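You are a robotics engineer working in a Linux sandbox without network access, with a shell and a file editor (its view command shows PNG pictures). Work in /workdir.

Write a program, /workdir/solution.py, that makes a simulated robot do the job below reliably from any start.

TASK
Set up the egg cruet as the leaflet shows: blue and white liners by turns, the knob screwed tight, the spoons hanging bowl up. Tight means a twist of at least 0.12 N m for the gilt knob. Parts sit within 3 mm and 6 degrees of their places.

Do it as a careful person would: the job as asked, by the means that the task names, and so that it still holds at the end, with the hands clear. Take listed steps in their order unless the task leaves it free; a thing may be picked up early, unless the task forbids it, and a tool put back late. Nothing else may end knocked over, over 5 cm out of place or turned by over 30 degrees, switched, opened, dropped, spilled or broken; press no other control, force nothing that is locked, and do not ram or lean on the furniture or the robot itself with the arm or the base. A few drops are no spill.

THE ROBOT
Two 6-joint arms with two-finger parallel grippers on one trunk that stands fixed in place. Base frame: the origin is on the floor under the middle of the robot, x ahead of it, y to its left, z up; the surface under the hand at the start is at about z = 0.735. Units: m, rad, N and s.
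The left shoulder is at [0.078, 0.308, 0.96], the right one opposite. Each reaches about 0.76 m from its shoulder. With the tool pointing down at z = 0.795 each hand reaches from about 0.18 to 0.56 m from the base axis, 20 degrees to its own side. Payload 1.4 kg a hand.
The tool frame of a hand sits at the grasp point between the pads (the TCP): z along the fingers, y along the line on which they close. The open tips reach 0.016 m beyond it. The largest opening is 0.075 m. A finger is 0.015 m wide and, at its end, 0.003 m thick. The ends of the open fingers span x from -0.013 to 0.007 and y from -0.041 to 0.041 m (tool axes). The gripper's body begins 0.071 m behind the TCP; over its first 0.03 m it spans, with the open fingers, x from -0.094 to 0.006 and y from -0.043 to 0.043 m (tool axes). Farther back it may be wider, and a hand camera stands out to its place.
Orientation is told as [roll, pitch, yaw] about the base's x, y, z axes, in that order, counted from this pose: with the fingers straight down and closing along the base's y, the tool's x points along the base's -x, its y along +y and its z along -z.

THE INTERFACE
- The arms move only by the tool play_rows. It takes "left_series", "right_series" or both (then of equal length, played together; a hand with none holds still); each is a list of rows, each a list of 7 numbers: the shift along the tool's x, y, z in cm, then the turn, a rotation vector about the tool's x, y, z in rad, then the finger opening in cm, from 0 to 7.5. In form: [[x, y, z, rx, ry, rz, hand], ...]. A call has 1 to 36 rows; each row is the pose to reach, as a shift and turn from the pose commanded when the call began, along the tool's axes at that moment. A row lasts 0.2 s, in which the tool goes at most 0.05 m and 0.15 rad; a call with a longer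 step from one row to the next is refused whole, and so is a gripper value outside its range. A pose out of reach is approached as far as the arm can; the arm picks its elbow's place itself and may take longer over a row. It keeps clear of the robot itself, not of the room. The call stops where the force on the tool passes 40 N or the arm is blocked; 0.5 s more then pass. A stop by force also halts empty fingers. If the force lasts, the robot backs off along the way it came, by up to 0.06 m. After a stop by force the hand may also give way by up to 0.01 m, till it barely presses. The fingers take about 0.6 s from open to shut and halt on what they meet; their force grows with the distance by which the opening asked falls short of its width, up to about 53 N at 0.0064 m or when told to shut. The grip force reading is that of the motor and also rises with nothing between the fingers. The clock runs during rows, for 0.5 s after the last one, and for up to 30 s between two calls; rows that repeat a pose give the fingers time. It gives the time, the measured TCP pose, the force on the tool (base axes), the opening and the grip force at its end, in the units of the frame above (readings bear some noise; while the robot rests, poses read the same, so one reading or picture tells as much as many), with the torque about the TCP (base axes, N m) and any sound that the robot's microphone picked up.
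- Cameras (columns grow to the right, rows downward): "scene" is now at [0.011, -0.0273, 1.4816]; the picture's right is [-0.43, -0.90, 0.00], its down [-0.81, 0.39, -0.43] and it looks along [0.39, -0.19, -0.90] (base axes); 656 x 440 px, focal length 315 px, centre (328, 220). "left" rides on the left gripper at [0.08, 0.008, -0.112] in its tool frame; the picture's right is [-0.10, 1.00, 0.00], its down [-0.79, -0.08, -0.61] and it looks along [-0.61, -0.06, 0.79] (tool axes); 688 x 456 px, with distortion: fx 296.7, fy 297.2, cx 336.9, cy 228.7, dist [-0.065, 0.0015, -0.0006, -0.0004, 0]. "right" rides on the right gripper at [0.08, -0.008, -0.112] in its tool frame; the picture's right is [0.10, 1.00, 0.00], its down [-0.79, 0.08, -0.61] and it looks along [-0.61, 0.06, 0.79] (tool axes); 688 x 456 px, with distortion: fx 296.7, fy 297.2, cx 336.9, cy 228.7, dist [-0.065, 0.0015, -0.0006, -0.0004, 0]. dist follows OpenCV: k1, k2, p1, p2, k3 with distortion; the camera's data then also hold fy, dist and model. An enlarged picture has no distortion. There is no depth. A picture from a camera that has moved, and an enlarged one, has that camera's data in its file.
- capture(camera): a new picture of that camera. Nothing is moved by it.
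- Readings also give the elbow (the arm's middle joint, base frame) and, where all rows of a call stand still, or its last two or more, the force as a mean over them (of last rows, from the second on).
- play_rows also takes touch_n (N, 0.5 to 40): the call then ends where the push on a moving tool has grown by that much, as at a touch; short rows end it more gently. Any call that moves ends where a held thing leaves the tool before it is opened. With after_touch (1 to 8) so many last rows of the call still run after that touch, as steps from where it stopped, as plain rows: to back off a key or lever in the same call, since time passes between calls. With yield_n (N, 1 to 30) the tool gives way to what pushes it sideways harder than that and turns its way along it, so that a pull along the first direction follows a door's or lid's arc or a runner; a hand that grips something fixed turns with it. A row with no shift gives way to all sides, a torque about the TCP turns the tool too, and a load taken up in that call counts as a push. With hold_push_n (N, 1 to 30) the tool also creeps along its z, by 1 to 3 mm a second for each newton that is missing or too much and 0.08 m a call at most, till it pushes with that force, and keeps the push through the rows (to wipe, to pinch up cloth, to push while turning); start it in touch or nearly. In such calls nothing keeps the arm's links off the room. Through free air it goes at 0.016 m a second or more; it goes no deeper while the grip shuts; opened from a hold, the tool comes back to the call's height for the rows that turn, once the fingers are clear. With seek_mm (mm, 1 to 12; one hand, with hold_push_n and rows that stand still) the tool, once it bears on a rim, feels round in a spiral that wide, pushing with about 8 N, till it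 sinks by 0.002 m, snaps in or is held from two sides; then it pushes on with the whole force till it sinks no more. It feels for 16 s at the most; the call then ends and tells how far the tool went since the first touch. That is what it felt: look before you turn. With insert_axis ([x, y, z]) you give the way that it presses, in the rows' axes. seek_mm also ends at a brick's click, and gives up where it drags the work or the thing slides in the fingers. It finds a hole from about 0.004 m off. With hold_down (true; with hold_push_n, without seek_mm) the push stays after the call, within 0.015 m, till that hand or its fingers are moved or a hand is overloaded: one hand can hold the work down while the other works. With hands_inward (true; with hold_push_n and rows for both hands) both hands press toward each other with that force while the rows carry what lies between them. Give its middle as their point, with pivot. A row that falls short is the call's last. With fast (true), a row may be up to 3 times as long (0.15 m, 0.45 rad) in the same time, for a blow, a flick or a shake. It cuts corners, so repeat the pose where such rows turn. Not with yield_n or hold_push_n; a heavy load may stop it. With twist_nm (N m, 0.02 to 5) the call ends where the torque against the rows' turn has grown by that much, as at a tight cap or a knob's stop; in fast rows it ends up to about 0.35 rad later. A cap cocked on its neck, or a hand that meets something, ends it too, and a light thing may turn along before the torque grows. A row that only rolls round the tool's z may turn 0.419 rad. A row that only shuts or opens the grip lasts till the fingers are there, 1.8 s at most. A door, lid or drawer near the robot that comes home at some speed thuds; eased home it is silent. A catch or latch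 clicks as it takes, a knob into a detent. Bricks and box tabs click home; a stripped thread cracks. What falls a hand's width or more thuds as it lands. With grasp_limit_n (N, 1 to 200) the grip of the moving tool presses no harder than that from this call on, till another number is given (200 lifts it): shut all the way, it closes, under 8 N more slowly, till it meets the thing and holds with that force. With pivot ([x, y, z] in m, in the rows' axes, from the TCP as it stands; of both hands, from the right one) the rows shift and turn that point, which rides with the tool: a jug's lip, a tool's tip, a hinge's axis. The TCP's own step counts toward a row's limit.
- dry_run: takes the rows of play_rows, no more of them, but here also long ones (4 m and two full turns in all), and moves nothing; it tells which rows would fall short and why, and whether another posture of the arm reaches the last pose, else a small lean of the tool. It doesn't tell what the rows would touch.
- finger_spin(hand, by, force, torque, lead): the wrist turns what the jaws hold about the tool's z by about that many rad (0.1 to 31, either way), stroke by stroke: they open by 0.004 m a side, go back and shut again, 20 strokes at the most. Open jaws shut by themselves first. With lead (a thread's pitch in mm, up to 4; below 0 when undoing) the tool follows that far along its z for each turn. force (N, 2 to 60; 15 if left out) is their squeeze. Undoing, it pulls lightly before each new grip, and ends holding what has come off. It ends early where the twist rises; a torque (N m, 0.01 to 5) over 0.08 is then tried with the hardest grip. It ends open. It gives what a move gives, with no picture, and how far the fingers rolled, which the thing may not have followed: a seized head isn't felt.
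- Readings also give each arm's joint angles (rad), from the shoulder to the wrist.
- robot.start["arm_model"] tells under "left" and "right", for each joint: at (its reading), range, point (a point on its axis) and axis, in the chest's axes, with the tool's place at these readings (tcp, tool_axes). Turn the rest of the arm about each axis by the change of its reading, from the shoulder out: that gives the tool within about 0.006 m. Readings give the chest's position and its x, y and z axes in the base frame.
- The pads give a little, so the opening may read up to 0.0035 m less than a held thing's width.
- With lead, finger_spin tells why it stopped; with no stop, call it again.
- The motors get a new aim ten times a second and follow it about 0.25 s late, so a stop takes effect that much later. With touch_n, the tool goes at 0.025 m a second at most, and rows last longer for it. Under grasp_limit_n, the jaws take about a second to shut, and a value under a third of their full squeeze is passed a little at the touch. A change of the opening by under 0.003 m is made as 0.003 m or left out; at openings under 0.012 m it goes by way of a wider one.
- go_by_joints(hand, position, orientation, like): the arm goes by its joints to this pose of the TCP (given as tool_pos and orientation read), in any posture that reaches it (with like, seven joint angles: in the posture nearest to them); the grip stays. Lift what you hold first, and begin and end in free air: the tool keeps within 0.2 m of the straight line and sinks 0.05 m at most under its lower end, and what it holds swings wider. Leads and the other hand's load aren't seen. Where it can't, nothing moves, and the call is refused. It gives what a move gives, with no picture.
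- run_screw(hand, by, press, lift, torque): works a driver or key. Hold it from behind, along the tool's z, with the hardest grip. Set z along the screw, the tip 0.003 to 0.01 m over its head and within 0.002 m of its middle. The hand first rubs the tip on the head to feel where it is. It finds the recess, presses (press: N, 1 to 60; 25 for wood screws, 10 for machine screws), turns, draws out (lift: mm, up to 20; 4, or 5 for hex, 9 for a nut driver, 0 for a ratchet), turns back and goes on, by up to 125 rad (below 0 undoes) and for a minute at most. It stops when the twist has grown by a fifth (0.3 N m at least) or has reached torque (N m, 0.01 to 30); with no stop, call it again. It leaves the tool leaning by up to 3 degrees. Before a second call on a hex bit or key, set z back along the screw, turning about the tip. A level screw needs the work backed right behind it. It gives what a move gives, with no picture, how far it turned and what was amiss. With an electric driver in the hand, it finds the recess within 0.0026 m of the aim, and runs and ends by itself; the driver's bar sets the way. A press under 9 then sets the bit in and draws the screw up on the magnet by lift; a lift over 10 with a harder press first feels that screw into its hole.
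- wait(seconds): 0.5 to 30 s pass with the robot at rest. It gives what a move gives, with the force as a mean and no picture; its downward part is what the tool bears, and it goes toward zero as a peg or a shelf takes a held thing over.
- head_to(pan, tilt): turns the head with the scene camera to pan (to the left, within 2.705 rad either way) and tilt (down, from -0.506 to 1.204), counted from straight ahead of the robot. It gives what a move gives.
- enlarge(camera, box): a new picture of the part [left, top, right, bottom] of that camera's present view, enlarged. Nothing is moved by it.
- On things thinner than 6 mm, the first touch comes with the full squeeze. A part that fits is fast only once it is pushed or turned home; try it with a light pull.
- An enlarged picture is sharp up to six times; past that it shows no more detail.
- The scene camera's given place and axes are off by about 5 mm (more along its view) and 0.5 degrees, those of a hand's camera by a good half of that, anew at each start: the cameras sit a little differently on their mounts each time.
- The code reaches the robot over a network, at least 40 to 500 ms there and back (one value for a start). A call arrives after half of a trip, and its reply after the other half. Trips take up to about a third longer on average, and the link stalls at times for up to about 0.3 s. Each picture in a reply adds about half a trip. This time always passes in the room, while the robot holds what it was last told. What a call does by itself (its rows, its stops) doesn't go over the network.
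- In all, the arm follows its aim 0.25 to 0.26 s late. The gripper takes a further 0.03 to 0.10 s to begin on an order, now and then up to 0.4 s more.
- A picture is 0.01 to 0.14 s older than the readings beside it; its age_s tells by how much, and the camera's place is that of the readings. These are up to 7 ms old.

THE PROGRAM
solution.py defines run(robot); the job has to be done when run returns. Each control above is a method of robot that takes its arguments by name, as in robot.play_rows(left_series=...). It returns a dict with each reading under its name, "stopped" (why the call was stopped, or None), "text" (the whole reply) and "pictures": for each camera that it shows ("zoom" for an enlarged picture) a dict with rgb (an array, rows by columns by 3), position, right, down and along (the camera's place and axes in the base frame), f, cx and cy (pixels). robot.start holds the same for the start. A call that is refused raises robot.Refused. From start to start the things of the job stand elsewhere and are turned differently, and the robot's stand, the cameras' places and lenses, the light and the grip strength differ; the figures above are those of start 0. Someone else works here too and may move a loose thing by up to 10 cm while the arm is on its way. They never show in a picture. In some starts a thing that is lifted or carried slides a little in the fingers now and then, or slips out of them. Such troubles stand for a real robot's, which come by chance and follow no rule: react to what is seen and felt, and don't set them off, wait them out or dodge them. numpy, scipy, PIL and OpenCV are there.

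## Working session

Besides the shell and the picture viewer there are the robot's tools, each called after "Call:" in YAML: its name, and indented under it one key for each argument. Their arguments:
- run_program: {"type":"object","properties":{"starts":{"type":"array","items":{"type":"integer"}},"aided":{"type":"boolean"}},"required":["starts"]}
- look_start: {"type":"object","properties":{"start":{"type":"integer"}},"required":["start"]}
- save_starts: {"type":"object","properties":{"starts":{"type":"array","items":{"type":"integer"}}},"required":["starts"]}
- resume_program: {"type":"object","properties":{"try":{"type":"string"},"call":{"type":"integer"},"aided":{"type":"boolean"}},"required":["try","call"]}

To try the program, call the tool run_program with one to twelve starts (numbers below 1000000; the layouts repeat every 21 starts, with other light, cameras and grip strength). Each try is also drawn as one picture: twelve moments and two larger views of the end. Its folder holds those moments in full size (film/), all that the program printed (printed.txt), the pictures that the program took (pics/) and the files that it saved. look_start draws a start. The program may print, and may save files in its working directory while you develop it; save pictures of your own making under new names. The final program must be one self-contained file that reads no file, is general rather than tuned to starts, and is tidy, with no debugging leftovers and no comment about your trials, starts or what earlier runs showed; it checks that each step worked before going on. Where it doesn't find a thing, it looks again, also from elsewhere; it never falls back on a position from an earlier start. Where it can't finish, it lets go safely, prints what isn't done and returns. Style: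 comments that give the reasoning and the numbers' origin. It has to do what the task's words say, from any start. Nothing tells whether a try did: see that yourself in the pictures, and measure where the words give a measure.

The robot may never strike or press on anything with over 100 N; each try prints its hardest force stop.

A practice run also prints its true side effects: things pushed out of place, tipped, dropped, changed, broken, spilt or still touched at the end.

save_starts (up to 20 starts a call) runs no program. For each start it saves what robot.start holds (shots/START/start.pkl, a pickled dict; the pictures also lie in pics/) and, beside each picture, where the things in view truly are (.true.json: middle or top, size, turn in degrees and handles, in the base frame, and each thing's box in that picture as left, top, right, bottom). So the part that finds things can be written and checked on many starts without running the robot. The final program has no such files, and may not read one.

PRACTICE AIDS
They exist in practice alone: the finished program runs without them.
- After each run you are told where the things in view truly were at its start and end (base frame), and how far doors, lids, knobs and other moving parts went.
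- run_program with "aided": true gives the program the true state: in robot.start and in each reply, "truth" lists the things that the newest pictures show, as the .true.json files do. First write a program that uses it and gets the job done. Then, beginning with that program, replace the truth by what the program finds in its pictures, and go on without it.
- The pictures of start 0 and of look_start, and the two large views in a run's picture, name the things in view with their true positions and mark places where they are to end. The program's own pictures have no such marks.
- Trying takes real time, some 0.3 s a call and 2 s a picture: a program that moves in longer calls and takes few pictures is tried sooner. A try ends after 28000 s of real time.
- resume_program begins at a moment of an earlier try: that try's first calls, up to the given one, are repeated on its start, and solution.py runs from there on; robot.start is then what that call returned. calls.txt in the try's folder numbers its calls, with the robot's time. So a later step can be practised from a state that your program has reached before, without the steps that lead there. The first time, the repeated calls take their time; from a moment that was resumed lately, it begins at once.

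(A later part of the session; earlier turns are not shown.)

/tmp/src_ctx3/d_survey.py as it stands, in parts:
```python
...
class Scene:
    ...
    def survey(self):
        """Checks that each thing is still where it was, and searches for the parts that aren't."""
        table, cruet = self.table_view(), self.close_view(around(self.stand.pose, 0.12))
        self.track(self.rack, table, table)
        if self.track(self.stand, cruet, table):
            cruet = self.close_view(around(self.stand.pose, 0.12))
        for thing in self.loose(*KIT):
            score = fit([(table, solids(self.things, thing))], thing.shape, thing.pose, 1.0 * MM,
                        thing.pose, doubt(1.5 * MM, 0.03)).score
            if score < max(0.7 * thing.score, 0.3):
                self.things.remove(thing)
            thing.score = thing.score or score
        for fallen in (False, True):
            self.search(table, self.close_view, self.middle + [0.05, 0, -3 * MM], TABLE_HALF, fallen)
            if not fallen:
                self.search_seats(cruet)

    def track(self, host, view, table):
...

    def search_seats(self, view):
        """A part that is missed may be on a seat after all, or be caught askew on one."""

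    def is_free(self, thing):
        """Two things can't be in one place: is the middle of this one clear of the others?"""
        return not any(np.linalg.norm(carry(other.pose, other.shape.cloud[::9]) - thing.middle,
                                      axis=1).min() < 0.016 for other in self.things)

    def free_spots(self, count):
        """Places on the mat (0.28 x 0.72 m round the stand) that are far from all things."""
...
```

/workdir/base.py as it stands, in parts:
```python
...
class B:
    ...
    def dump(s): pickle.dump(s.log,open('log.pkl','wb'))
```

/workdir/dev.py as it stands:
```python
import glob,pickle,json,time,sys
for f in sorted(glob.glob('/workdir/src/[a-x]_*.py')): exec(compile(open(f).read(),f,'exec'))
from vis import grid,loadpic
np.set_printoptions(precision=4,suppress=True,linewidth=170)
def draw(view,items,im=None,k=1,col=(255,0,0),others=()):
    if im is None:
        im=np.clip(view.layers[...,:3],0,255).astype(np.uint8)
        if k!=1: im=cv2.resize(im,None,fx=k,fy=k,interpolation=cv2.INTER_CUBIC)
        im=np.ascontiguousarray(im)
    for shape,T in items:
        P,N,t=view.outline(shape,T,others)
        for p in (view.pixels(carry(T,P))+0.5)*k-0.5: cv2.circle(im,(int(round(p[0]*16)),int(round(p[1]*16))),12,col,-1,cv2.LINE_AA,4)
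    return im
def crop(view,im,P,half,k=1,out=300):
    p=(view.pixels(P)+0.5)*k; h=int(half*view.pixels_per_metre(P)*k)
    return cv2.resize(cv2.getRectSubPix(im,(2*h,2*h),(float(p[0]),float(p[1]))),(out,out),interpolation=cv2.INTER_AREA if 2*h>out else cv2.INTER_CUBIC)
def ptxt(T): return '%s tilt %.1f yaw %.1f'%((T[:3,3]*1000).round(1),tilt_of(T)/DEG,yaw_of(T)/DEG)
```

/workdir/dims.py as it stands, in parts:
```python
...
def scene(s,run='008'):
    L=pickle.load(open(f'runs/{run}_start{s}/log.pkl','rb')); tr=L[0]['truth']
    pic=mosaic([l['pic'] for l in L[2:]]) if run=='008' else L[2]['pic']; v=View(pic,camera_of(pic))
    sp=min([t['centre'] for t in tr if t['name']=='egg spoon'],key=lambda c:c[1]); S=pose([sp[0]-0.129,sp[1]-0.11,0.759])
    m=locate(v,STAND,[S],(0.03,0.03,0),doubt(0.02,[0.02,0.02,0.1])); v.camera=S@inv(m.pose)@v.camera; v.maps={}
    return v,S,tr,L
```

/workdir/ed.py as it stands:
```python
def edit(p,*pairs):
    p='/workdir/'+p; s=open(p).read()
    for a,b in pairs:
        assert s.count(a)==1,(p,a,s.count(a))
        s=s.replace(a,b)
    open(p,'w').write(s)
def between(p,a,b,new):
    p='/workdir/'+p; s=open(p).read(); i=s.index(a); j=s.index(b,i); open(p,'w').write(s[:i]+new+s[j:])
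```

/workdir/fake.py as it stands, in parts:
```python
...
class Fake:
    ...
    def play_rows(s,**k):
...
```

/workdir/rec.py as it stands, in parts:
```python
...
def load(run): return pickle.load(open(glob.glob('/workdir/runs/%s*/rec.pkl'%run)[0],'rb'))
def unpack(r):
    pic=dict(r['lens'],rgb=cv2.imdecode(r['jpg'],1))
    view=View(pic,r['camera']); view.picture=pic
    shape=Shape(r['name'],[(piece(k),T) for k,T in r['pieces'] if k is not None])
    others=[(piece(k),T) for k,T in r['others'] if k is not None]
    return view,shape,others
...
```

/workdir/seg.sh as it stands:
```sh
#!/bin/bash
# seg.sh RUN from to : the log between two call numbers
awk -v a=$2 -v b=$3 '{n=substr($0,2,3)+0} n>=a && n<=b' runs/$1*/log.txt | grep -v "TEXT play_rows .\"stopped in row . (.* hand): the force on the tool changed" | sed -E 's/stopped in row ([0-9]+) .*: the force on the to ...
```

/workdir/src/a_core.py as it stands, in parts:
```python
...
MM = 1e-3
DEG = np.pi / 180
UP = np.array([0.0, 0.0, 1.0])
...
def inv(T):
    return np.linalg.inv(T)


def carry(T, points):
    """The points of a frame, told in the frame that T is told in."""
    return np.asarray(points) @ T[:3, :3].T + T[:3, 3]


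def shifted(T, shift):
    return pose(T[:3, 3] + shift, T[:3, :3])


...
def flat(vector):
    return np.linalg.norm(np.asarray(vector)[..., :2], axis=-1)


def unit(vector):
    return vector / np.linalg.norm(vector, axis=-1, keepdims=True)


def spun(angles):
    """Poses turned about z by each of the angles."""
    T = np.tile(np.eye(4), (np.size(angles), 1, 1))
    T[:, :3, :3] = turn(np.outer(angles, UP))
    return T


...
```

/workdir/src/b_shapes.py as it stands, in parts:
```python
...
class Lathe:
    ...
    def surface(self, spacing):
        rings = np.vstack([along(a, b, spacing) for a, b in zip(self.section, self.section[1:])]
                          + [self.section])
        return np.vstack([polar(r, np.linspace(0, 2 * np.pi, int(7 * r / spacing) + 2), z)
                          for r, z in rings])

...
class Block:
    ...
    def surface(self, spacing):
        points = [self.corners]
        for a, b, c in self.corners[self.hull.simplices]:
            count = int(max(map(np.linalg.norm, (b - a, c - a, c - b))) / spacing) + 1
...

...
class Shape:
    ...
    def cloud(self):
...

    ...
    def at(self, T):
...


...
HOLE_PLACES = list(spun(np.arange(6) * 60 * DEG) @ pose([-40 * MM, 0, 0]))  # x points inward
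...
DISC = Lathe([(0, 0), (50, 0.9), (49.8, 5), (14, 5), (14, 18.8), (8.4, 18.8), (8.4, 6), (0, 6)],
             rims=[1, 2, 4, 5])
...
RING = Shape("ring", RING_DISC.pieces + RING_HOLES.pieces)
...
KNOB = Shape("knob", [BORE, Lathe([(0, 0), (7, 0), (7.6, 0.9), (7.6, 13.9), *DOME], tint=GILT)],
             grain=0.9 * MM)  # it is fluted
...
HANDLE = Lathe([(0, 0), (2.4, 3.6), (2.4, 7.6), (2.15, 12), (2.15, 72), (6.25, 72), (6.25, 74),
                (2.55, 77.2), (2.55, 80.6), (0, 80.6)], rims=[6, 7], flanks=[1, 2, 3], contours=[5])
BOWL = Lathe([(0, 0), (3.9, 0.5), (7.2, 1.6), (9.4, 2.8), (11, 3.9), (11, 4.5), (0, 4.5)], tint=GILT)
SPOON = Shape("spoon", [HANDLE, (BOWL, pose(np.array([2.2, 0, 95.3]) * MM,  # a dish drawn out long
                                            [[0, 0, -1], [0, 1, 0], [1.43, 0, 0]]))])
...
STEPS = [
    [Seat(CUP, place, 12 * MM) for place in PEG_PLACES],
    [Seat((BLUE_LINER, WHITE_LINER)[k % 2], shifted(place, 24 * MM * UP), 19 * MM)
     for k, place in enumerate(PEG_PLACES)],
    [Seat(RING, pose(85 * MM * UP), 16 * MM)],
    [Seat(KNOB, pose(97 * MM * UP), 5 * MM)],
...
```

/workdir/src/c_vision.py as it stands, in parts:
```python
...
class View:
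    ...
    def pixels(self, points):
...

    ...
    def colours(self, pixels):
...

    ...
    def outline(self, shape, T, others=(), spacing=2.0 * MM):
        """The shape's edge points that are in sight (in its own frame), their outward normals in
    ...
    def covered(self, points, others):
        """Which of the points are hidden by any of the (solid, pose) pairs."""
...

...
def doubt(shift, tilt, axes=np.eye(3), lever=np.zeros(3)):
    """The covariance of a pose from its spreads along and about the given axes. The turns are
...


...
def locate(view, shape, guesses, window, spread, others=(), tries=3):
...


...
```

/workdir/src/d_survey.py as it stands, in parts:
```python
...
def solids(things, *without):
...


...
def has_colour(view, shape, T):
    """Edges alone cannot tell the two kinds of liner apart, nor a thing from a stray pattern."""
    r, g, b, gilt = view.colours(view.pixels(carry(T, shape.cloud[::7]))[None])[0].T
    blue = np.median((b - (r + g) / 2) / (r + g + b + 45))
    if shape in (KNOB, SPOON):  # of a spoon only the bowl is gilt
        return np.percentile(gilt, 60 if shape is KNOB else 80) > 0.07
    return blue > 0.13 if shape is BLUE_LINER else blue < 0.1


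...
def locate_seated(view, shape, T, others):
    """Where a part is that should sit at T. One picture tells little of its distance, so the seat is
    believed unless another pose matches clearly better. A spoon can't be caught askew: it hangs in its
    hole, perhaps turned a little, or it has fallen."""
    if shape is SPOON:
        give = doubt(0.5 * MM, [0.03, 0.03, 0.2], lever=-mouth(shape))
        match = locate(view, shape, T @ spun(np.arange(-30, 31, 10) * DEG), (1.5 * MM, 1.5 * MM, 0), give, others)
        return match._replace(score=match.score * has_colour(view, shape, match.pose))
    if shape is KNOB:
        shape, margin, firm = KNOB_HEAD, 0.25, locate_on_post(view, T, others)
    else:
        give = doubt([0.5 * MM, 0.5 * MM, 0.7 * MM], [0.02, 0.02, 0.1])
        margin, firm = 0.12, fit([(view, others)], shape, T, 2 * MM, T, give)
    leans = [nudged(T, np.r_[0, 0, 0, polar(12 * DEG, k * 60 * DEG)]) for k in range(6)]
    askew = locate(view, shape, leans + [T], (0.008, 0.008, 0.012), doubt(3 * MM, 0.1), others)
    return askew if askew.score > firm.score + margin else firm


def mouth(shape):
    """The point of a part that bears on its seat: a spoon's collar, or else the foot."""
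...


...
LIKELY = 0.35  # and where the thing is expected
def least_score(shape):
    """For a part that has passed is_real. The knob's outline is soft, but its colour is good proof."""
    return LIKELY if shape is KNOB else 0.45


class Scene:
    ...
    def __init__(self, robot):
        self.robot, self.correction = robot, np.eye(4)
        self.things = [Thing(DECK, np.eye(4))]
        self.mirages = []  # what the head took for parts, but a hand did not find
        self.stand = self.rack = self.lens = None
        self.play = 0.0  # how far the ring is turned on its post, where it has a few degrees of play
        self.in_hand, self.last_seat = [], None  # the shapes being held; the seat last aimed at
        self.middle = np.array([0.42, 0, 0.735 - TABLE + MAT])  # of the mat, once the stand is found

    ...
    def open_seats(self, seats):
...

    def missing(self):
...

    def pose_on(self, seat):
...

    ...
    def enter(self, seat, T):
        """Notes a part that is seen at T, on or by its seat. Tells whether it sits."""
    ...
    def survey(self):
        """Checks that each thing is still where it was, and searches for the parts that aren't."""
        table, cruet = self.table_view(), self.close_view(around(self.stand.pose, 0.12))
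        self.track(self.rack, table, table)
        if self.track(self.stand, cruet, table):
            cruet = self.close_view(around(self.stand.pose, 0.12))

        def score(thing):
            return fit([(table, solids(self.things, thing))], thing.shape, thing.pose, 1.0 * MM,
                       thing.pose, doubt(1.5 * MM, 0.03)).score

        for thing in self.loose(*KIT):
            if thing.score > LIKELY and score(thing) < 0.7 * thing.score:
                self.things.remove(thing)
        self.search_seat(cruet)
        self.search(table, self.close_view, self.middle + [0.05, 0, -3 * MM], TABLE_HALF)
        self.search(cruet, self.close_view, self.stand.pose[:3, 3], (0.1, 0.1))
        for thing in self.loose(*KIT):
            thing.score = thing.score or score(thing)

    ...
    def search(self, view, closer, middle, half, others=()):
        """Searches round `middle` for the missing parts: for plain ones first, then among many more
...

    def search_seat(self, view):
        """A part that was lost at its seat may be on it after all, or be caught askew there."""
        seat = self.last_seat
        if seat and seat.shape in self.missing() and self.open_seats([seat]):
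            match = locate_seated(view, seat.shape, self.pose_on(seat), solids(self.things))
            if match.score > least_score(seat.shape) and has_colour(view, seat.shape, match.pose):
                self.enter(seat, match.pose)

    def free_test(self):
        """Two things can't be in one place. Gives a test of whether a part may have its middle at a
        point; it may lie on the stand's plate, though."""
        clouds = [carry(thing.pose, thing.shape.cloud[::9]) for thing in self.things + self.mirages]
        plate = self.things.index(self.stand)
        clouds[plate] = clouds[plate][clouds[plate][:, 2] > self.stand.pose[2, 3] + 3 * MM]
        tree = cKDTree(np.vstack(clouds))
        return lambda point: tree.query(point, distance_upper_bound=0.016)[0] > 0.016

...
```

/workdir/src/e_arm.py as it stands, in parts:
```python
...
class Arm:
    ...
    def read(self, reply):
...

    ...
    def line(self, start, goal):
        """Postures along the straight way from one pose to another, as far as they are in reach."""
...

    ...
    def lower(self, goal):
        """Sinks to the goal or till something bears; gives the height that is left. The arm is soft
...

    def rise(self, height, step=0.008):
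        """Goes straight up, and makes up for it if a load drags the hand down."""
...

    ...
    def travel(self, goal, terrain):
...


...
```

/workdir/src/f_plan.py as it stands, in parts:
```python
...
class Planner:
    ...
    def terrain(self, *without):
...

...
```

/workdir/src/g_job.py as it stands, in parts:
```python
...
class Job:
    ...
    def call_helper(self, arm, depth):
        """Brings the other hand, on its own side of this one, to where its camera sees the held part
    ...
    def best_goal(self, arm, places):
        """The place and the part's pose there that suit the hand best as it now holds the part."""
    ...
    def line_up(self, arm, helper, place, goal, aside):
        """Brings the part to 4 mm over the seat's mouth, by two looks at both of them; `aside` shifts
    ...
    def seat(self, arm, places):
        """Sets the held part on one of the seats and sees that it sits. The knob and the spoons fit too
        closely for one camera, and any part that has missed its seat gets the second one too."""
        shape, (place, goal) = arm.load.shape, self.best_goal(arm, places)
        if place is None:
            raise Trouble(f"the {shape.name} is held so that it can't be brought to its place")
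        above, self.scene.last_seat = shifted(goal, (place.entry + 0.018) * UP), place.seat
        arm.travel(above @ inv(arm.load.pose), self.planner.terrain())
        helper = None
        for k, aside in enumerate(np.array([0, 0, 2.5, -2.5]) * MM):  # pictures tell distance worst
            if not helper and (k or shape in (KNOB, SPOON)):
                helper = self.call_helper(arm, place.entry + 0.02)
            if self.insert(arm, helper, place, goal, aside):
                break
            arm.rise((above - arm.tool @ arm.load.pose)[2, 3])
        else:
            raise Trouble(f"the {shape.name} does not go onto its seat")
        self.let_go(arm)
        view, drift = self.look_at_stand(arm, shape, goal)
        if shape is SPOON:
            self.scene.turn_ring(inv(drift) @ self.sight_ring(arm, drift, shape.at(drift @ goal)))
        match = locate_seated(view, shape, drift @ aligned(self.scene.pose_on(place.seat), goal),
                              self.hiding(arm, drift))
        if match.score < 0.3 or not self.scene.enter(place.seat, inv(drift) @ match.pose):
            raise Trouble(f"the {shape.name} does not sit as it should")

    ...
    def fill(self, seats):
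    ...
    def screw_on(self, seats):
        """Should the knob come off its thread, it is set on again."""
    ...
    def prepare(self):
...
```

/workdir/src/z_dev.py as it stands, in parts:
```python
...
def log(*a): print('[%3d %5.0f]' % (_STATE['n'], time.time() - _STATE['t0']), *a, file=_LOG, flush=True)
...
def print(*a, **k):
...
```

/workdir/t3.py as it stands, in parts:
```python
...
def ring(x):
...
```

```bash
cd /workdir; cat > t37.py <<'E'
from rec import *
import os
BP=carry(SPOON.pieces[1][1],BOWL.surface(1.5*MM))
def work(run):
    R=load(run); out=[]; seen=set(); final=[r for r in R if r['name']=='stand'][-1]
    for i,r in enumerate(R):
        if r['name']=='stand' and any(k and k[0]=='KNOB' for k,_ in r['pieces']) and r['score']>0.45 and (not r['hand'] or i%5==0):
            view,shape,others=unpack(r); pcs=shape.at(r['pose']); ring=[T for s,T in pcs if s is DISC][0]
            hs=[T for s,T in pcs if s is HANDLE]; key=(len(hs),r['hand'])
            if not r['hand'] and key in seen: continue
            seen.add(key)
            for k,pl in enumerate(HOLE_PLACES):
                T=ring@shifted(pl,-67*MM*UP); have=[H for H in hs if flat(H[:3,3]-T[:3,3])<0.01]
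                rest=[(s,P) for s,P in pcs if not(s in(HANDLE,BOWL) and flat(P[:3,3]-T[:3,3])<0.012)]+others
                if any(s is HANDLE and flat(P[:3,3]-T[:3,3])<0.02 for s,P in others): continue
                give = doubt(0.5 * MM, [0.03, 0.03, 0.2], lever=-mouth(SPOON))
                m=locate(view,SPOON,T@spun(np.arange(24)*15*DEG),(1.5*MM,1.5*MM,0),give,rest)
                pts=carry(m.pose,BP); px=view.pixels(pts); ok=np.all((px>0)&(px<view.size-1),1)&~view.covered(pts,rest)
                g=view.colours(px[None])[0][:,3]
                P,N,t=view.outline(SPOON,m.pose,rest)
                out.append((run,i,k,r['hand'],bool(have),m.score,ok.mean(),np.median(g),np.percentile(g,25),len(P)))
    return out
if __name__=='__main__':
    from multiprocessing import Pool
    cv2.setNumThreads(1)
    out=sum(Pool(2).map(work,['025_start0','025_start5','026_start1','026_start2','026_start8','024_start3'],1),[]); pickle.dump(out,open('/tmp/sp.pkl','wb'))
    for hand in (False,True):
        for have in (True,False):
            A=np.array([o[5:] for o in out if o[3]==hand and o[4]==have and o[6]>0.5]); print('hand' if hand else 'head',have,len(A))
            for c,n in ((0,'score'),(2,'p50'),(3,'p25')): print('   ',n,np.percentile(A[:,c],[0,2,10,50,90,98,100]).round(2))
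            print('    both',np.mean((A[:,0]>0.3)&(A[:,2]>0.04)).round(3),np.mean((A[:,0]>0.35)&(A[:,2]>0.04)).round(3),np.mean((A[:,0]>0.4)&(A[:,2]>0.04)).round(3))
E
export OMP_NUM_THREADS=1 OPENBLAS_NUM_THREADS=1; time python t37.py
```

```text
head True 116
    score [0.39 0.46 0.59 0.68 0.78 0.81 0.81]
    p50 [0.06 0.07 0.07 0.08 0.09 0.1  0.11]
    p25 [0.03 0.04 0.05 0.06 0.07 0.07 0.07]
    both 1.0 1.0 0.991
head False 124
    score [0.09 0.12 0.15 0.2  0.34 0.39 0.44]
    p50 [-0.02 -0.02 -0.01  0.01  0.02  0.06  0.07]
    p25 [-0.02 -0.02 -0.02  0.    0.01  0.02  0.03]
    both 0.065 0.056 0.016
hand True 151
    score [0.36 0.46 0.54 0.66 0.75 0.81 0.89]
    p50 [0.04 0.06 0.07 0.09 0.11 0.11 0.12]
    p25 [0.03 0.04 0.05 0.06 0.08 0.1  0.1 ]
    both 1.0 1.0 0.993
hand False 211
    score [0.   0.01 0.08 0.17 0.3  0.38 0.5 ]
    p50 [-0.02 -0.02 -0.01  0.    0.02  0.05  0.1 ]
    p25 [-0.02 -0.02 -0.02  0.    0.01  0.02  0.04]
    both 0.014 0.005 0.0
real	1m40.493s
user	3m7.585s
sys	0m0.661s
```

```bash
cd /workdir; ./seg.sh 026_start8 421 545 | grep -E "HELD|LINED|LEFT|ACROSS|HELPER|NOTE|ENTER|jaws" | cut -c1-120 | head -70
```

```text
425 LEFT -0.8
426 jaws w 26.4 f 26.6 F [0.3, -0.8, 0.1]
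429 HELPER across 0.89 far 0.28
434 #218 ACROSS 0.38 [-0.1 0.5 -0.1] [-1.9 2.5 -0.2]
434 HELD [1.4 2.3 0.6] [-1. 1.9 -0.3] firm 0.73
440 #224 ACROSS 0.39 [-0.5 -0.3 0. ] [-0.1 0.6 -0.1]
440 HELD [-0.1 0.1 0.1] [ 0.5 0.2 -0.2] firm 0.69
443 LINED [1.2 0.2 9.6] [ 0.1 -0.4 0. ] target [ 2.4 -0.3 0.5] [ 0.6 -0. 0.7]
444 LEFT 8.2
444 NOTE missed
450 #230 ACROSS 0.39 [-0.4 -0.2 0. ] [-0.1 0.6 -0.1]
450 HELD [0. 0.1 0. ] [ 0.3 0.1 -0.1] firm 0.68
456 #236 ACROSS 0.39 [-0.3 -0.4 0.1] [-0.6 0.5 -0. ]
456 HELD [ 0.1 -0.1 -0. ] [-0.3 -0.2 0.1] firm 0.70
458 LINED [-0.5 -0.3 7.8] [-0.1 0.3 0. ] target [1.5 1.2 0.8] [ 0.6 -0. 0.8]
459 LEFT 7.4
459 NOTE missed
466 #242 ACROSS 0.39 [-0.5 -0.4 0.2] [-0.4 1.1 -0.2]
466 HELD [-0.2 0.1 0. ] [ 0. 0.7 -0.2] firm 0.67
472 #248 ACROSS 0.39 [-0.4 -0.4 0. ] [-0.6 0.5 -0. ]
472 HELD [ 0.1 -0.2 -0.1] [-0.5 -0.3 0.1] firm 0.68
473 LINED [-0.2 -0.3 13.6] [ 0.1 -0.2 0.4] target [3.1 3.5 0.4] [ 0.5 -0. 0.5]
474 LEFT 8.3
474 NOTE missed
480 #254 ACROSS 0.40 [-0.5 -0.4 0.1] [ 0.1 0.6 -0.2]
480 HELD [-0.3 0.1 0.1] [ 0.6 0.3 -0.2] firm 0.67
486 #260 ACROSS 0.40 [-0.3 -0.2 0. ] [-0.4 0.3 -0. ]
486 HELD [ 0.1 -0. -0.1] [-0.3 -0.2 0.1] firm 0.65
489 LINED [ 0.5 -0.2 9.9] [-0.2 -0. -0.2] target [ 0.8 -1.7 0.8] [0.5 0. 0.4]
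490 LEFT 6.4
490 NOTE missed
491 NOTE Trying again: the knob does not go onto its seat.
492 jaws w 74.8 f 0.1 F [0.3, -0.6, -0.4]
502 HELPER across 0.88 far 0.28
507 #267 ACROSS 0.39 [-0.4 -0.4 -0.1] [-0.3 0.2 0. ]
507 HELD [-0.1 -0.3 -0.1] [-0.1 -0.7 0.2] firm 0.68
513 #273 ACROSS 0.38 [-0.1 0.1 -0. ] [-1. 1.3 -0.1]
513 HELD [0.3 0.4 0.1] [-0.6 0.8 -0.1] firm 0.67
516 LINED [ 1. 0.6 10.2] [ 0.3 -0.2 -0.1] target [1.9 1. 1.1] [-0. 0.4 -0.1]
517 LEFT 7.7
517 NOTE missed
523 #279 ACROSS 0.40 [-0.6 -0.5 0. ] [ 0.2 0.2 -0.1]
523 HELD [-0.2 -0.3 0. ] [ 0.6 -0.4 -0. ] firm 0.66
529 #285 ACROSS 0.41 [-0.7 -0.4 -0. ] [-0.2 0.6 -0.1]
529 HELD [-0.2 0. -0.1] [ 0.1 0.1 -0.1] firm 0.65
532 LINED [ 1.3 1.4 10.9] [ 0.4 -0.2 0.4] target [ 1.7 -0.2 0.7] [ 0.6 -0.1 0.3]
533 LEFT 7.8
533 NOTE missed
540 #291 ACROSS 0.39 [-0.4 -0.2 0.1] [-0.1 0.8 -0.2]
540 HELD [0.1 0.1 0.2] [ 0.3 0.2 -0.1] firm 0.66
```

```bash
cd /workdir; ./seg.sh 026_start8 435 446 | cut -c1-130; ./seg.sh 026_start8 546 566 | grep -E "LINED|LEFT|sink|ENTER" | cut -c1-120; python rec.py 026_start8 219+223 221 222 224
```

```text
435 sink r err [ 0.5 -0.8 -0.7] [ 0.2 -0.1 0. ] F [-0.1, 0.2, 1.9] w 26.4 
436 #219 stand 0.61 [2.4 0.8 0.5] [ 0.6 -0. 0.7]
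437 #220 ring 0.62 [ 0. 0.1 -0. ] [-0. 0.1 0. ]
437 ringyaw right -0.9
438 #221 stand 0.69 [ 0.3 -2.5 -0.6] [-0.3 -0. -0.1]
439 #222 ring 0.73 [-0.6 1.2 0.7] [-0. -0.1 0. ]
439 ringyaw left -0.4
440 #223 knob 0.65 [2.2 2.3 0.2] [ 3.8 -3.3 -0.1]
440 #224 ACROSS 0.39 [-0.5 -0.3 0. ] [-0.1 0.6 -0.1]
440 HELD [-0.1 0.1 0.1] [ 0.5 0.2 -0.2] firm 0.69
441 sink r err [-1.4 1. 0.3] [-0.1 -0. -0.1] F [1.4, -0.2, -0.3] w 26.4 
442 sink r err [-0.9 -0.5 -1.7] [-0.1 0.3 0.1] F [-1.1, -0.9, 1.0] w 26.4 
443 sink r err [1. 0.1 0.6] [ 0.1 -0.4 0. ] F [0.1, -0.3, 0.4] w 26.4 
443 LINED [1.2 0.2 9.6] [ 0.1 -0.4 0. ] target [ 2.4 -0.3 0.5] [ 0.6 -0. 0.7]
444 sink r err [4.1 3. 8.2] [ 0.9 -1.3 -0. ] F [-0.5, -0.5, 2.0] w 26.4 
444 LEFT 8.2
444 NOTE missed
445 rise r err [-2.8 -2.1 -3.3] [-0.5 0.6 0. ] F [0.2, 0.3, -1.0] w 26.4 
446 #225 stand 0.60 [2.1 1.4 0.8] [ 0.6 -0. 0.7]
547 sink r err [-0.1 -1.2 -1.1] [-0.1 -0.1 -0.1] F [0.7, 0.4, 0.3] w 26.4 
548 sink r err [-1.2 0.5 0. ] [0.1 0. 0.1] F [-1.4, -0.8, -1.4] w 26.4 
549 sink r err [-0.5 -0.3 0.4] [-0. 0.1 0. ] F [-0.5, -0.6, -0.7] w 26.4 
549 LINED [-0.6 -0.3 9.3] [-0. 0.1 0. ] target [2.8 3.5 0.5] [0.5 0. 0.6]
550 sink r err [4. 3.6 8.5] [ 0.9 -1.2 0.1] F [0.3, 0.7, -0.7] w 26.4 
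550 LEFT 8.5
557 sink r err [-0.3 -1.2 1.7] [-0.1 -0.1 0.2] F [2.4, 0.4, -1.4] w 26.4 
563 sink r err [-0.2 0.3 -2. ] [-0.2 0.1 -0. ] F [-1.2, -1.8, 0.4] w 26.4 
563 LINED [-0.2 0.2 8.9] [-0.2 0.1 -0. ] target [-0.1 -0.9 0.5] [0.5 0. 0.6]
564 sink r err [1.1 0.2 2. ] [ 0.7 -0.2 0.1] F [1.8, 2.9, -1.9] w 26.6 
564 LEFT 2.0
```

View /workdir/pics/r.png

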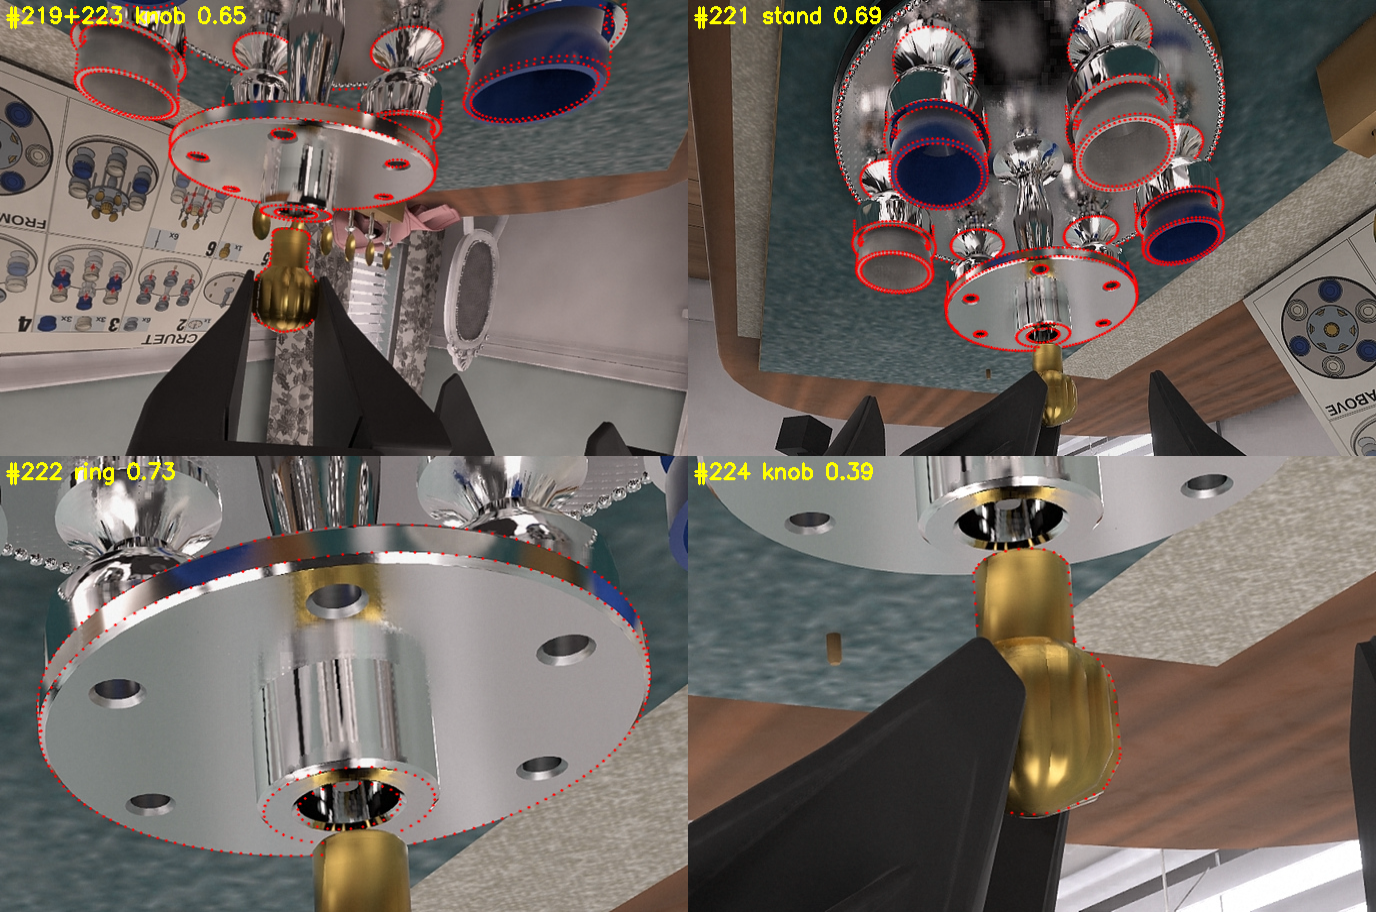

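```bash
cd /workdir; cat > t38.py <<'E'
from rec import *
import re
for run in sys.argv[1:]:
    R=load(run); L=open(glob.glob('runs/%s*/log.txt'%run)[0]).read().split('\n'); print(run)
    last=None
    for l in L:
        m=re.search(r'#(\d+) ACROSS',l)
        if m and R[int(m[1])]['name']=='knob':
            i=int(m[1]); K=R[i]['pose']; S=R[i-5]['pose']; G=R[i-4]['pose']; cam=R[i-5]['camera']
            u=unit((K-cam)[:3,3]*[1,1,0]); w=np.cross(UP,u); B=np.array([u,w,UP])
            top=carry(G,18.8*MM*UP); ax=carry(S,103.8*MM*UP)
            last=(B,K,top,ax,i)
        elif 'LINED' in l and last:
            B,K,top,ax,i=last; e=np.array([float(x) for x in re.search(r'LINED \[(.*?)\]',l)[1].split()])
            txt='  #%d seen knob-boss %s boss-axis %s lined %s'%(i,(B@(K[:3,3]-top)*1000).round(1),(B@(top-ax)*1000).round(1)[:2],(B@e).round(1)[:2])
        elif 'sink' in l: se=np.array([float(x) for x in re.search(r'err \[(.*?)\]',l)[1].split()])
        elif 'LEFT' in l and last:
            print(txt,'end',(last[0]@se).round(1)); last=None
        elif 'TAKE knob' in l and 'RELAY' not in l: print('  pitch',l.split('pitch')[1][:3])
E
python t38.py 024_start3 024_start4 024_start12 024_start14 025_start0 025_start5 026_start1 026_start2 026_start6 026_start8
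```

```text
024_start3
  pitch  35
  pitch  5 
  pitch  50
  pitch  5 Traceback (most recent call last):
  File "/workdir/t38.py", line 18, in <module>
    print(txt,'end',(last[0]@se).round(1)); last=None
          ^^^
NameError: name 'txt' is not defined. Did you mean: 'ptxt'?
```

```bash
cd /workdir; sed -i "s/last=(B,K,top,ax,i)/last=(B,K,top,ax,i); txt=None/; s/elif 'LEFT' in l and last:/elif 'LEFT' in l and last and txt:/; s/elif 'TAKE knob' in l and 'RELAY' not in l: print('  pitch',l.split('pitch')\[1\]\[:3\])/elif 'TAKE' in l: last=None; pitch=l.split('pitch')[1][:3]/; s/print(txt,/print(' p',pitch,txt,/" t38.py; python t38.py 024_start3 024_start4 024_start12 024_start14 025_start0 025_start5 026_start1 026_start2 026_start6 026_start8
```

```text
024_start3
 p  65   #137 seen knob-boss [-1.7 -0.2 94.7] boss-axis [1.8 1. ] lined [ 0.1 -0.1] end [0.3 0.4 5. ]
024_start4
 p  20   #81 seen knob-boss [ 2.2  0.3 91.4] boss-axis [-4.6  1. ] lined [-0.5 -0.1] end [ 0.5 -2.1  7. ]
 p  20   #97 seen knob-boss [ 3.1  1.  91.2] boss-axis [-4.5 -0.5] lined [0.  0.3] end [ 0.4 -0.5  1.4]
024_start12
 p  40   #85 seen knob-boss [-1.7  0.8 98. ] boss-axis [0.5 0.5] lined [0.4 0.2] end [ 0.1 -0.3  5.8]
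 p  60   #196 seen knob-boss [ 0.1 -3.9 92.5] boss-axis [1.2 2.4] lined [-0.2 -0.2] end [-0.1  1.7  2. ]
024_start14
 p  55   #94 seen knob-boss [-0.2 -0.1 93.8] boss-axis [ 1.3 -0.3] lined [-0.  -0.6] end [-0.3  0.3  1.8]
025_start0
 p  55   #188 seen knob-boss [-0.2  0.7  8.9] boss-axis [ 0.8 -0. ] lined [-0.3 -0.6] end [1.9 0.1 1.4]
025_start5
 p  30   #208 seen knob-boss [0.8 1.2 7. ] boss-axis [-0.3  0. ] lined [-0.8  0.7] end [ 0.1 -0.3  3.4]
026_start1
 p  45   #242 seen knob-boss [ 0.  -1.3  6.4] boss-axis [0.  0.1] lined [-0.5  0.2] end [ 2.1 -0.   6.9]
 p  45   #254 seen knob-boss [ 0.  -1.1 10.1] boss-axis [ 0. -0.] lined [-0.5 -0.3] end [-0.9  0.9  1.1]
026_start2
 p  55   #236 seen knob-boss [1.  1.6 9.3] boss-axis [-0.3  0.1] lined [-0.7 -0. ] end [1.5 0.5 6.2]
 p  55   #248 seen knob-boss [0.9 1.1 7.1] boss-axis [-0.4  0. ] lined [0.3 0.6] end [0.3 0.1 1.3]
026_start6
 p  65   #196 seen knob-boss [-0.1 -0.2  7.5] boss-axis [-1.3  0.1] lined [-1.   0.3] end [1.5 0.7 7.4]
 p  65   #208 seen knob-boss [-0.9 -1.2  6.1] boss-axis [-1.3  0.3] lined [0.5 0.4] end [ 3.8 -0.9  8.4]
 p  65   #220 seen knob-boss [ 1.7 -2.4  5.5] boss-axis [-1.4  0.6] lined [-0.5  0.5] end [ 4.3 -0.9  7.9]
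 p  65   #232 seen knob-boss [-3.1 -0.6  5.6] boss-axis [ 0.9 -0.4] lined [-0.3 -0.3] end [1.7 0.7 2.5]
026_start8
 p  55   #224 seen knob-boss [ 0.6 -0.6  7.1] boss-axis [ 0.1 -0. ] lined [ 0.9 -0.8] end [ 4.9 -1.3  8.2]
 p  55   #236 seen knob-boss [ 0.1 -1.1  9.4] boss-axis [-0.  0.] lined [-0.5  0.2] end [1.9 0.2 7.4]
 p  55   #248 seen knob-boss [ 2.8 -1.   8.8] boss-axis [0.2 0. ] lined [-0.4 -0. ] end [ 6.2 -0.8  8.3]
 p  55   #260 seen knob-boss [-0.6 -0.1  9.1] boss-axis [ 0.2 -0.1] lined [ 0.2 -0.5] end [2.4 0.5 6.4]
 p  55   #273 seen knob-boss [0.6 0.3 6.3] boss-axis [-1.1 -0.6] lined [ 1.1 -0.4] end [ 4.8 -0.6  7.7]
 p  55   #285 seen knob-boss [ 1.8  0.3 10.8] boss-axis [-0. -0.] lined [ 1.9 -0.1] end [ 4.5 -1.7  7.8]
 p  55   #297 seen knob-boss [ 2.3 -0.7  7.9] boss-axis [ 0.1 -0. ] lined [-0.6  0.3] end [ 5.3 -0.8  8.5]
 p  55   #309 seen knob-boss [-2.9 -0.4  9.2] boss-axis [ 0.1 -0.1] lined [0.  0.3] end [ 0.8 -0.7  2. ]
```

```bash
cd /workdir; cat > t39.py <<'E'
from rec import *
ims=[]
for run,i in [a.split(':') for a in sys.argv[1:]]:
    R=load(run); i=int(i); v,sh,o=unpack(R[i]); K=R[i]['pose']; G=R[i-4]['pose']
    im=draw(v,[(RING,G),(KNOB,K)],k=2)
    for T,zs,c in ((G,(18.8,26),(0,255,0)),(K,(0,14),(0,255,255))):
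        a,b=((v.pixels(carry(T,z*MM*UP))+0.5)*2 for z in zs); cv2.line(im,tuple(a.astype(int)),tuple(b.astype(int)),c,1)
    ims.append(crop(v,im,carry(G,24*MM*UP),0.021,k=2,out=450))
cv2.imwrite('pics/r.png',np.vstack([np.hstack(ims[i:i+3]) for i in range(0,len(ims),3)])[...,::-1])
E
python t39.py 026_start8:224 026_start8:236 026_start8:309 026_start6:196 026_start6:232 026_start1:242
```

```text
(no output)
```

View /workdir/pics/r.png

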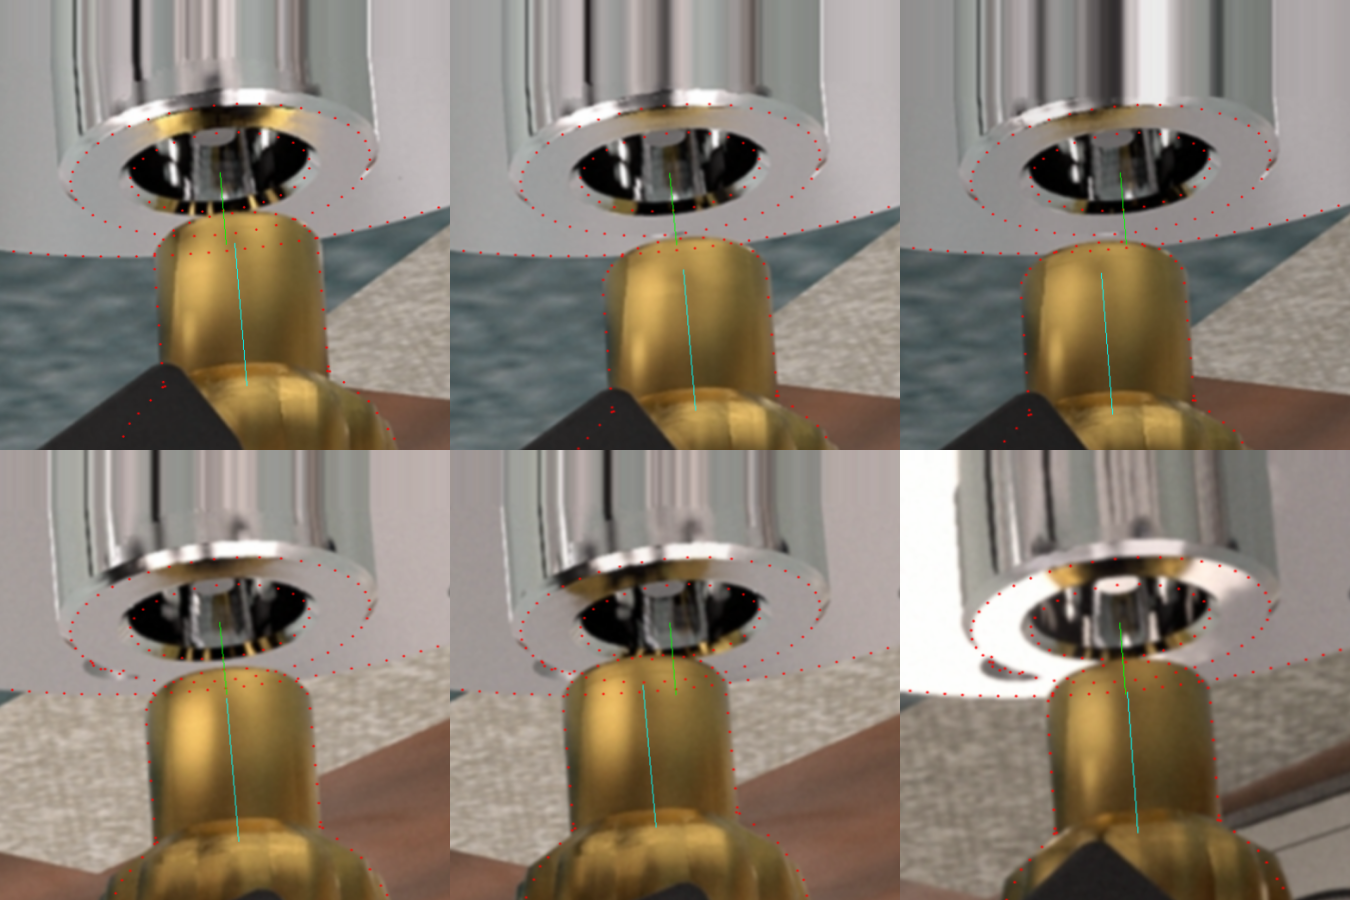

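```bash
cd /workdir; cat src/z_exp.py; cat mk.sh; python - <<'E'
from ed import *
f='src/d_survey.py'
edit(f,('''    r, g, b, gilt = view.colours(view.pixels(carry(T, shape.cloud[::7]))[None])[0].T
    blue = np.median((b - (r + g) / 2) / (r + g + b + 45))
    if shape in (KNOB, SPOON):  # of a spoon only the bowl is gilt
        return np.percentile(gilt, 60 if shape is KNOB else 80) > 0.07
''','''    points = shape.cloud[shape.cloud[:, 2] > 81 * MM] if shape is SPOON else shape.cloud  # only the bowl is gilt
    r, g, b, gilt = view.colours(view.pixels(carry(T, points[::5]))[None])[0].T
    if shape in (KNOB, SPOON):  # gilt comes out at 0.06 to 0.11, and all else under 0.03
        return np.percentile(gilt, 35) > 0.04
    blue = np.median((b - (r + g) / 2) / (r + g + b + 45))
'''),("T @ spun(np.arange(-30, 31, 10) * DEG), (1.5 * MM, 1.5 * MM, 0), give, others)","T @ spun(np.arange(24) * 15 * DEG), (1.5 * MM, 1.5 * MM, 0), give, others)"),
("he hangs in its\n    hole","x") if False else ("hole, perhaps turned a little, or it has fallen.","hole, turned in any way, or it has fallen."),
("        self.in_hand, self.last_seat = [], None  # the shapes being held; the seat last aimed at","        self.in_hand, self.tried = [], []  # the shapes being held; the seats that have been aimed at"),
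("        self.search_seat(cruet)\n","        self.search_seats(cruet)\n"))
between(f,'    def search_seat(self, view):','    def free_test(','''    def search_seats(self, view):
        """A part that was lost at its seat may be on it after all, or be caught askew there."""
        for seat in self.tried:
            if seat.shape in self.missing() and self.open_seats([seat]):
                match = locate_seated(view, seat.shape, self.pose_on(seat), solids(self.things))
                if match.score > least_score(seat.shape) and has_colour(view, seat.shape, match.pose):
                    self.enter(seat, match.pose)

''')
edit(f,('''The knob's outline is soft, but its colour is good proof."""
    return LIKELY if shape is KNOB else 0.45''','''Gilt has a soft outline, but its colour is good proof."""
    return LIKELY if shape in (KNOB, SPOON) else 0.45'''))
edit('src/g_job.py',('''        above, self.scene.last_seat = shifted(goal, (place.entry + 0.018) * UP), place.seat
''','''        above = shifted(goal, (place.entry + 0.018) * UP)
        self.scene.tried.append(place.seat)
'''))
E
cat > t40.py <<'E'
from rec import *
out=[]
for run in ['025_start0','025_start5','026_start1','026_start2','026_start8','026_start6']:
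    for i,r in enumerate(load(run)):
        if r['name']=='knob' and len(r['pieces'])==2 and r['score']>0.5 and tuple(r.get('window',()))in((0.008,0.008,0),(0.012,0.012,0.005)):
            v,sh,o=unpack(r); g=v.colours(v.pixels(carry(r['pose'],KNOB.cloud[::5]))[None])[0][:,3]; out.append((r['hand'],*np.percentile(g,[35,60])))
print(np.array(sorted(out)).round(3).T)
E
python t40.py
```

```text
def experiment(robot):
    job = Job(robot)
    job.prepare(); job.fill(STEPS[2]); job.screw_on(STEPS[3]); job.fill(STEPS[4])
#!/bin/bash
cd /workdir; cat src/[a-x]_*.py > solution.py
[ "$1" = final ] || cat src/z_dev.py >> solution.py
[ "$1" = exp ] && cat src/z_exp.py >> solution.py
python -m py_compile solution.py; wc -l solution.py
[[0.    0.    0.    0.    0.    0.    0.    0.    0.    0.    0.    0.    1.    1.    1.    1.    1.    1.    1.    1.    1.    1.    1.   ]
 [0.082 0.082 0.088 0.093 0.094 0.096 0.097 0.101 0.103 0.104 0.106 0.109 0.067 0.079 0.089 0.091 0.093 0.097 0.099 0.102 0.106 0.112 0.112]
 [0.098 0.098 0.107 0.113 0.11  0.109 0.109 0.112 0.11  0.111 0.117 0.118 0.091 0.089 0.095 0.101 0.101 0.104 0.108 0.114 0.118 0.119 0.118]]
```

```bash
cd /workdir; cat > src/z_exp.py <<'E'
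def experiment(robot):
    job = Job(robot)
    job.prepare(); job.fill(STEPS[2])
    def seat(self, arm, places):
        place, goal = self.best_goal(arm, places)
        above = shifted(goal, (place.entry + 0.018) * UP)
        arm.travel(above @ inv(arm.load.pose), self.planner.terrain())
        helper = self.call_helper(arm, place.entry + 0.02)
        for k, (a, b) in enumerate([(0, 0), (-1, 0), (-2, 0), (-3, 0), (1, 0), (2, 0), (-1, 1.5), (-1, -1.5), (-4, 0), (0, 2.5), (0, -2.5), (-1.5, 0), (3, 0), (0, 0), (2, 2), (-1.5, 0)]):
            u = unit((goal - arm.tool @ arm.mount)[:3, 3] * [1, 1, 0]); B = np.array([u, np.cross(UP, u), UP])
            tool = self.line_up(arm, helper, place, shifted(goal, b * MM * B[1]), a * MM); true = shifted(tool, -a * MM * u - b * MM * B[1])
            at = lambda: '%s' % (B @ (arm.tool @ arm.load.pose - true @ arm.load.pose)[:3, 3] * 1000).round(1)
            txt = 'X %d aside %s %s lined %s' % (k, a, b, at())
            for j in range(3):
                left = arm.lower(shifted(tool, -1.5 * MM * UP)); txt += ' > %s F%.0f' % (at(), arm.reply[arm.side + '_force'][2])
                if left < 4.5 * MM: break
            else:
                r = robot.play_rows(**{arm.side + '_series': [[0.0] * 7] * 2}, hold_push_n=6, seek_mm=5, insert_axis=[float(x) for x in -arm.tool[2, :3]])
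                arm.read(r); arm.aim, arm.lead = arm.q, 0.0; txt += ' SEEK %s' % at(); log(r['text'][:900])
            log(txt)
            arm.rise((above - arm.tool @ arm.load.pose)[2, 3])
        raise SystemExit
    Job.seat = seat
    try: job.screw_on(STEPS[3])
    except SystemExit: pass
E
./mk.sh exp
```

```text
2177 solution.py
```

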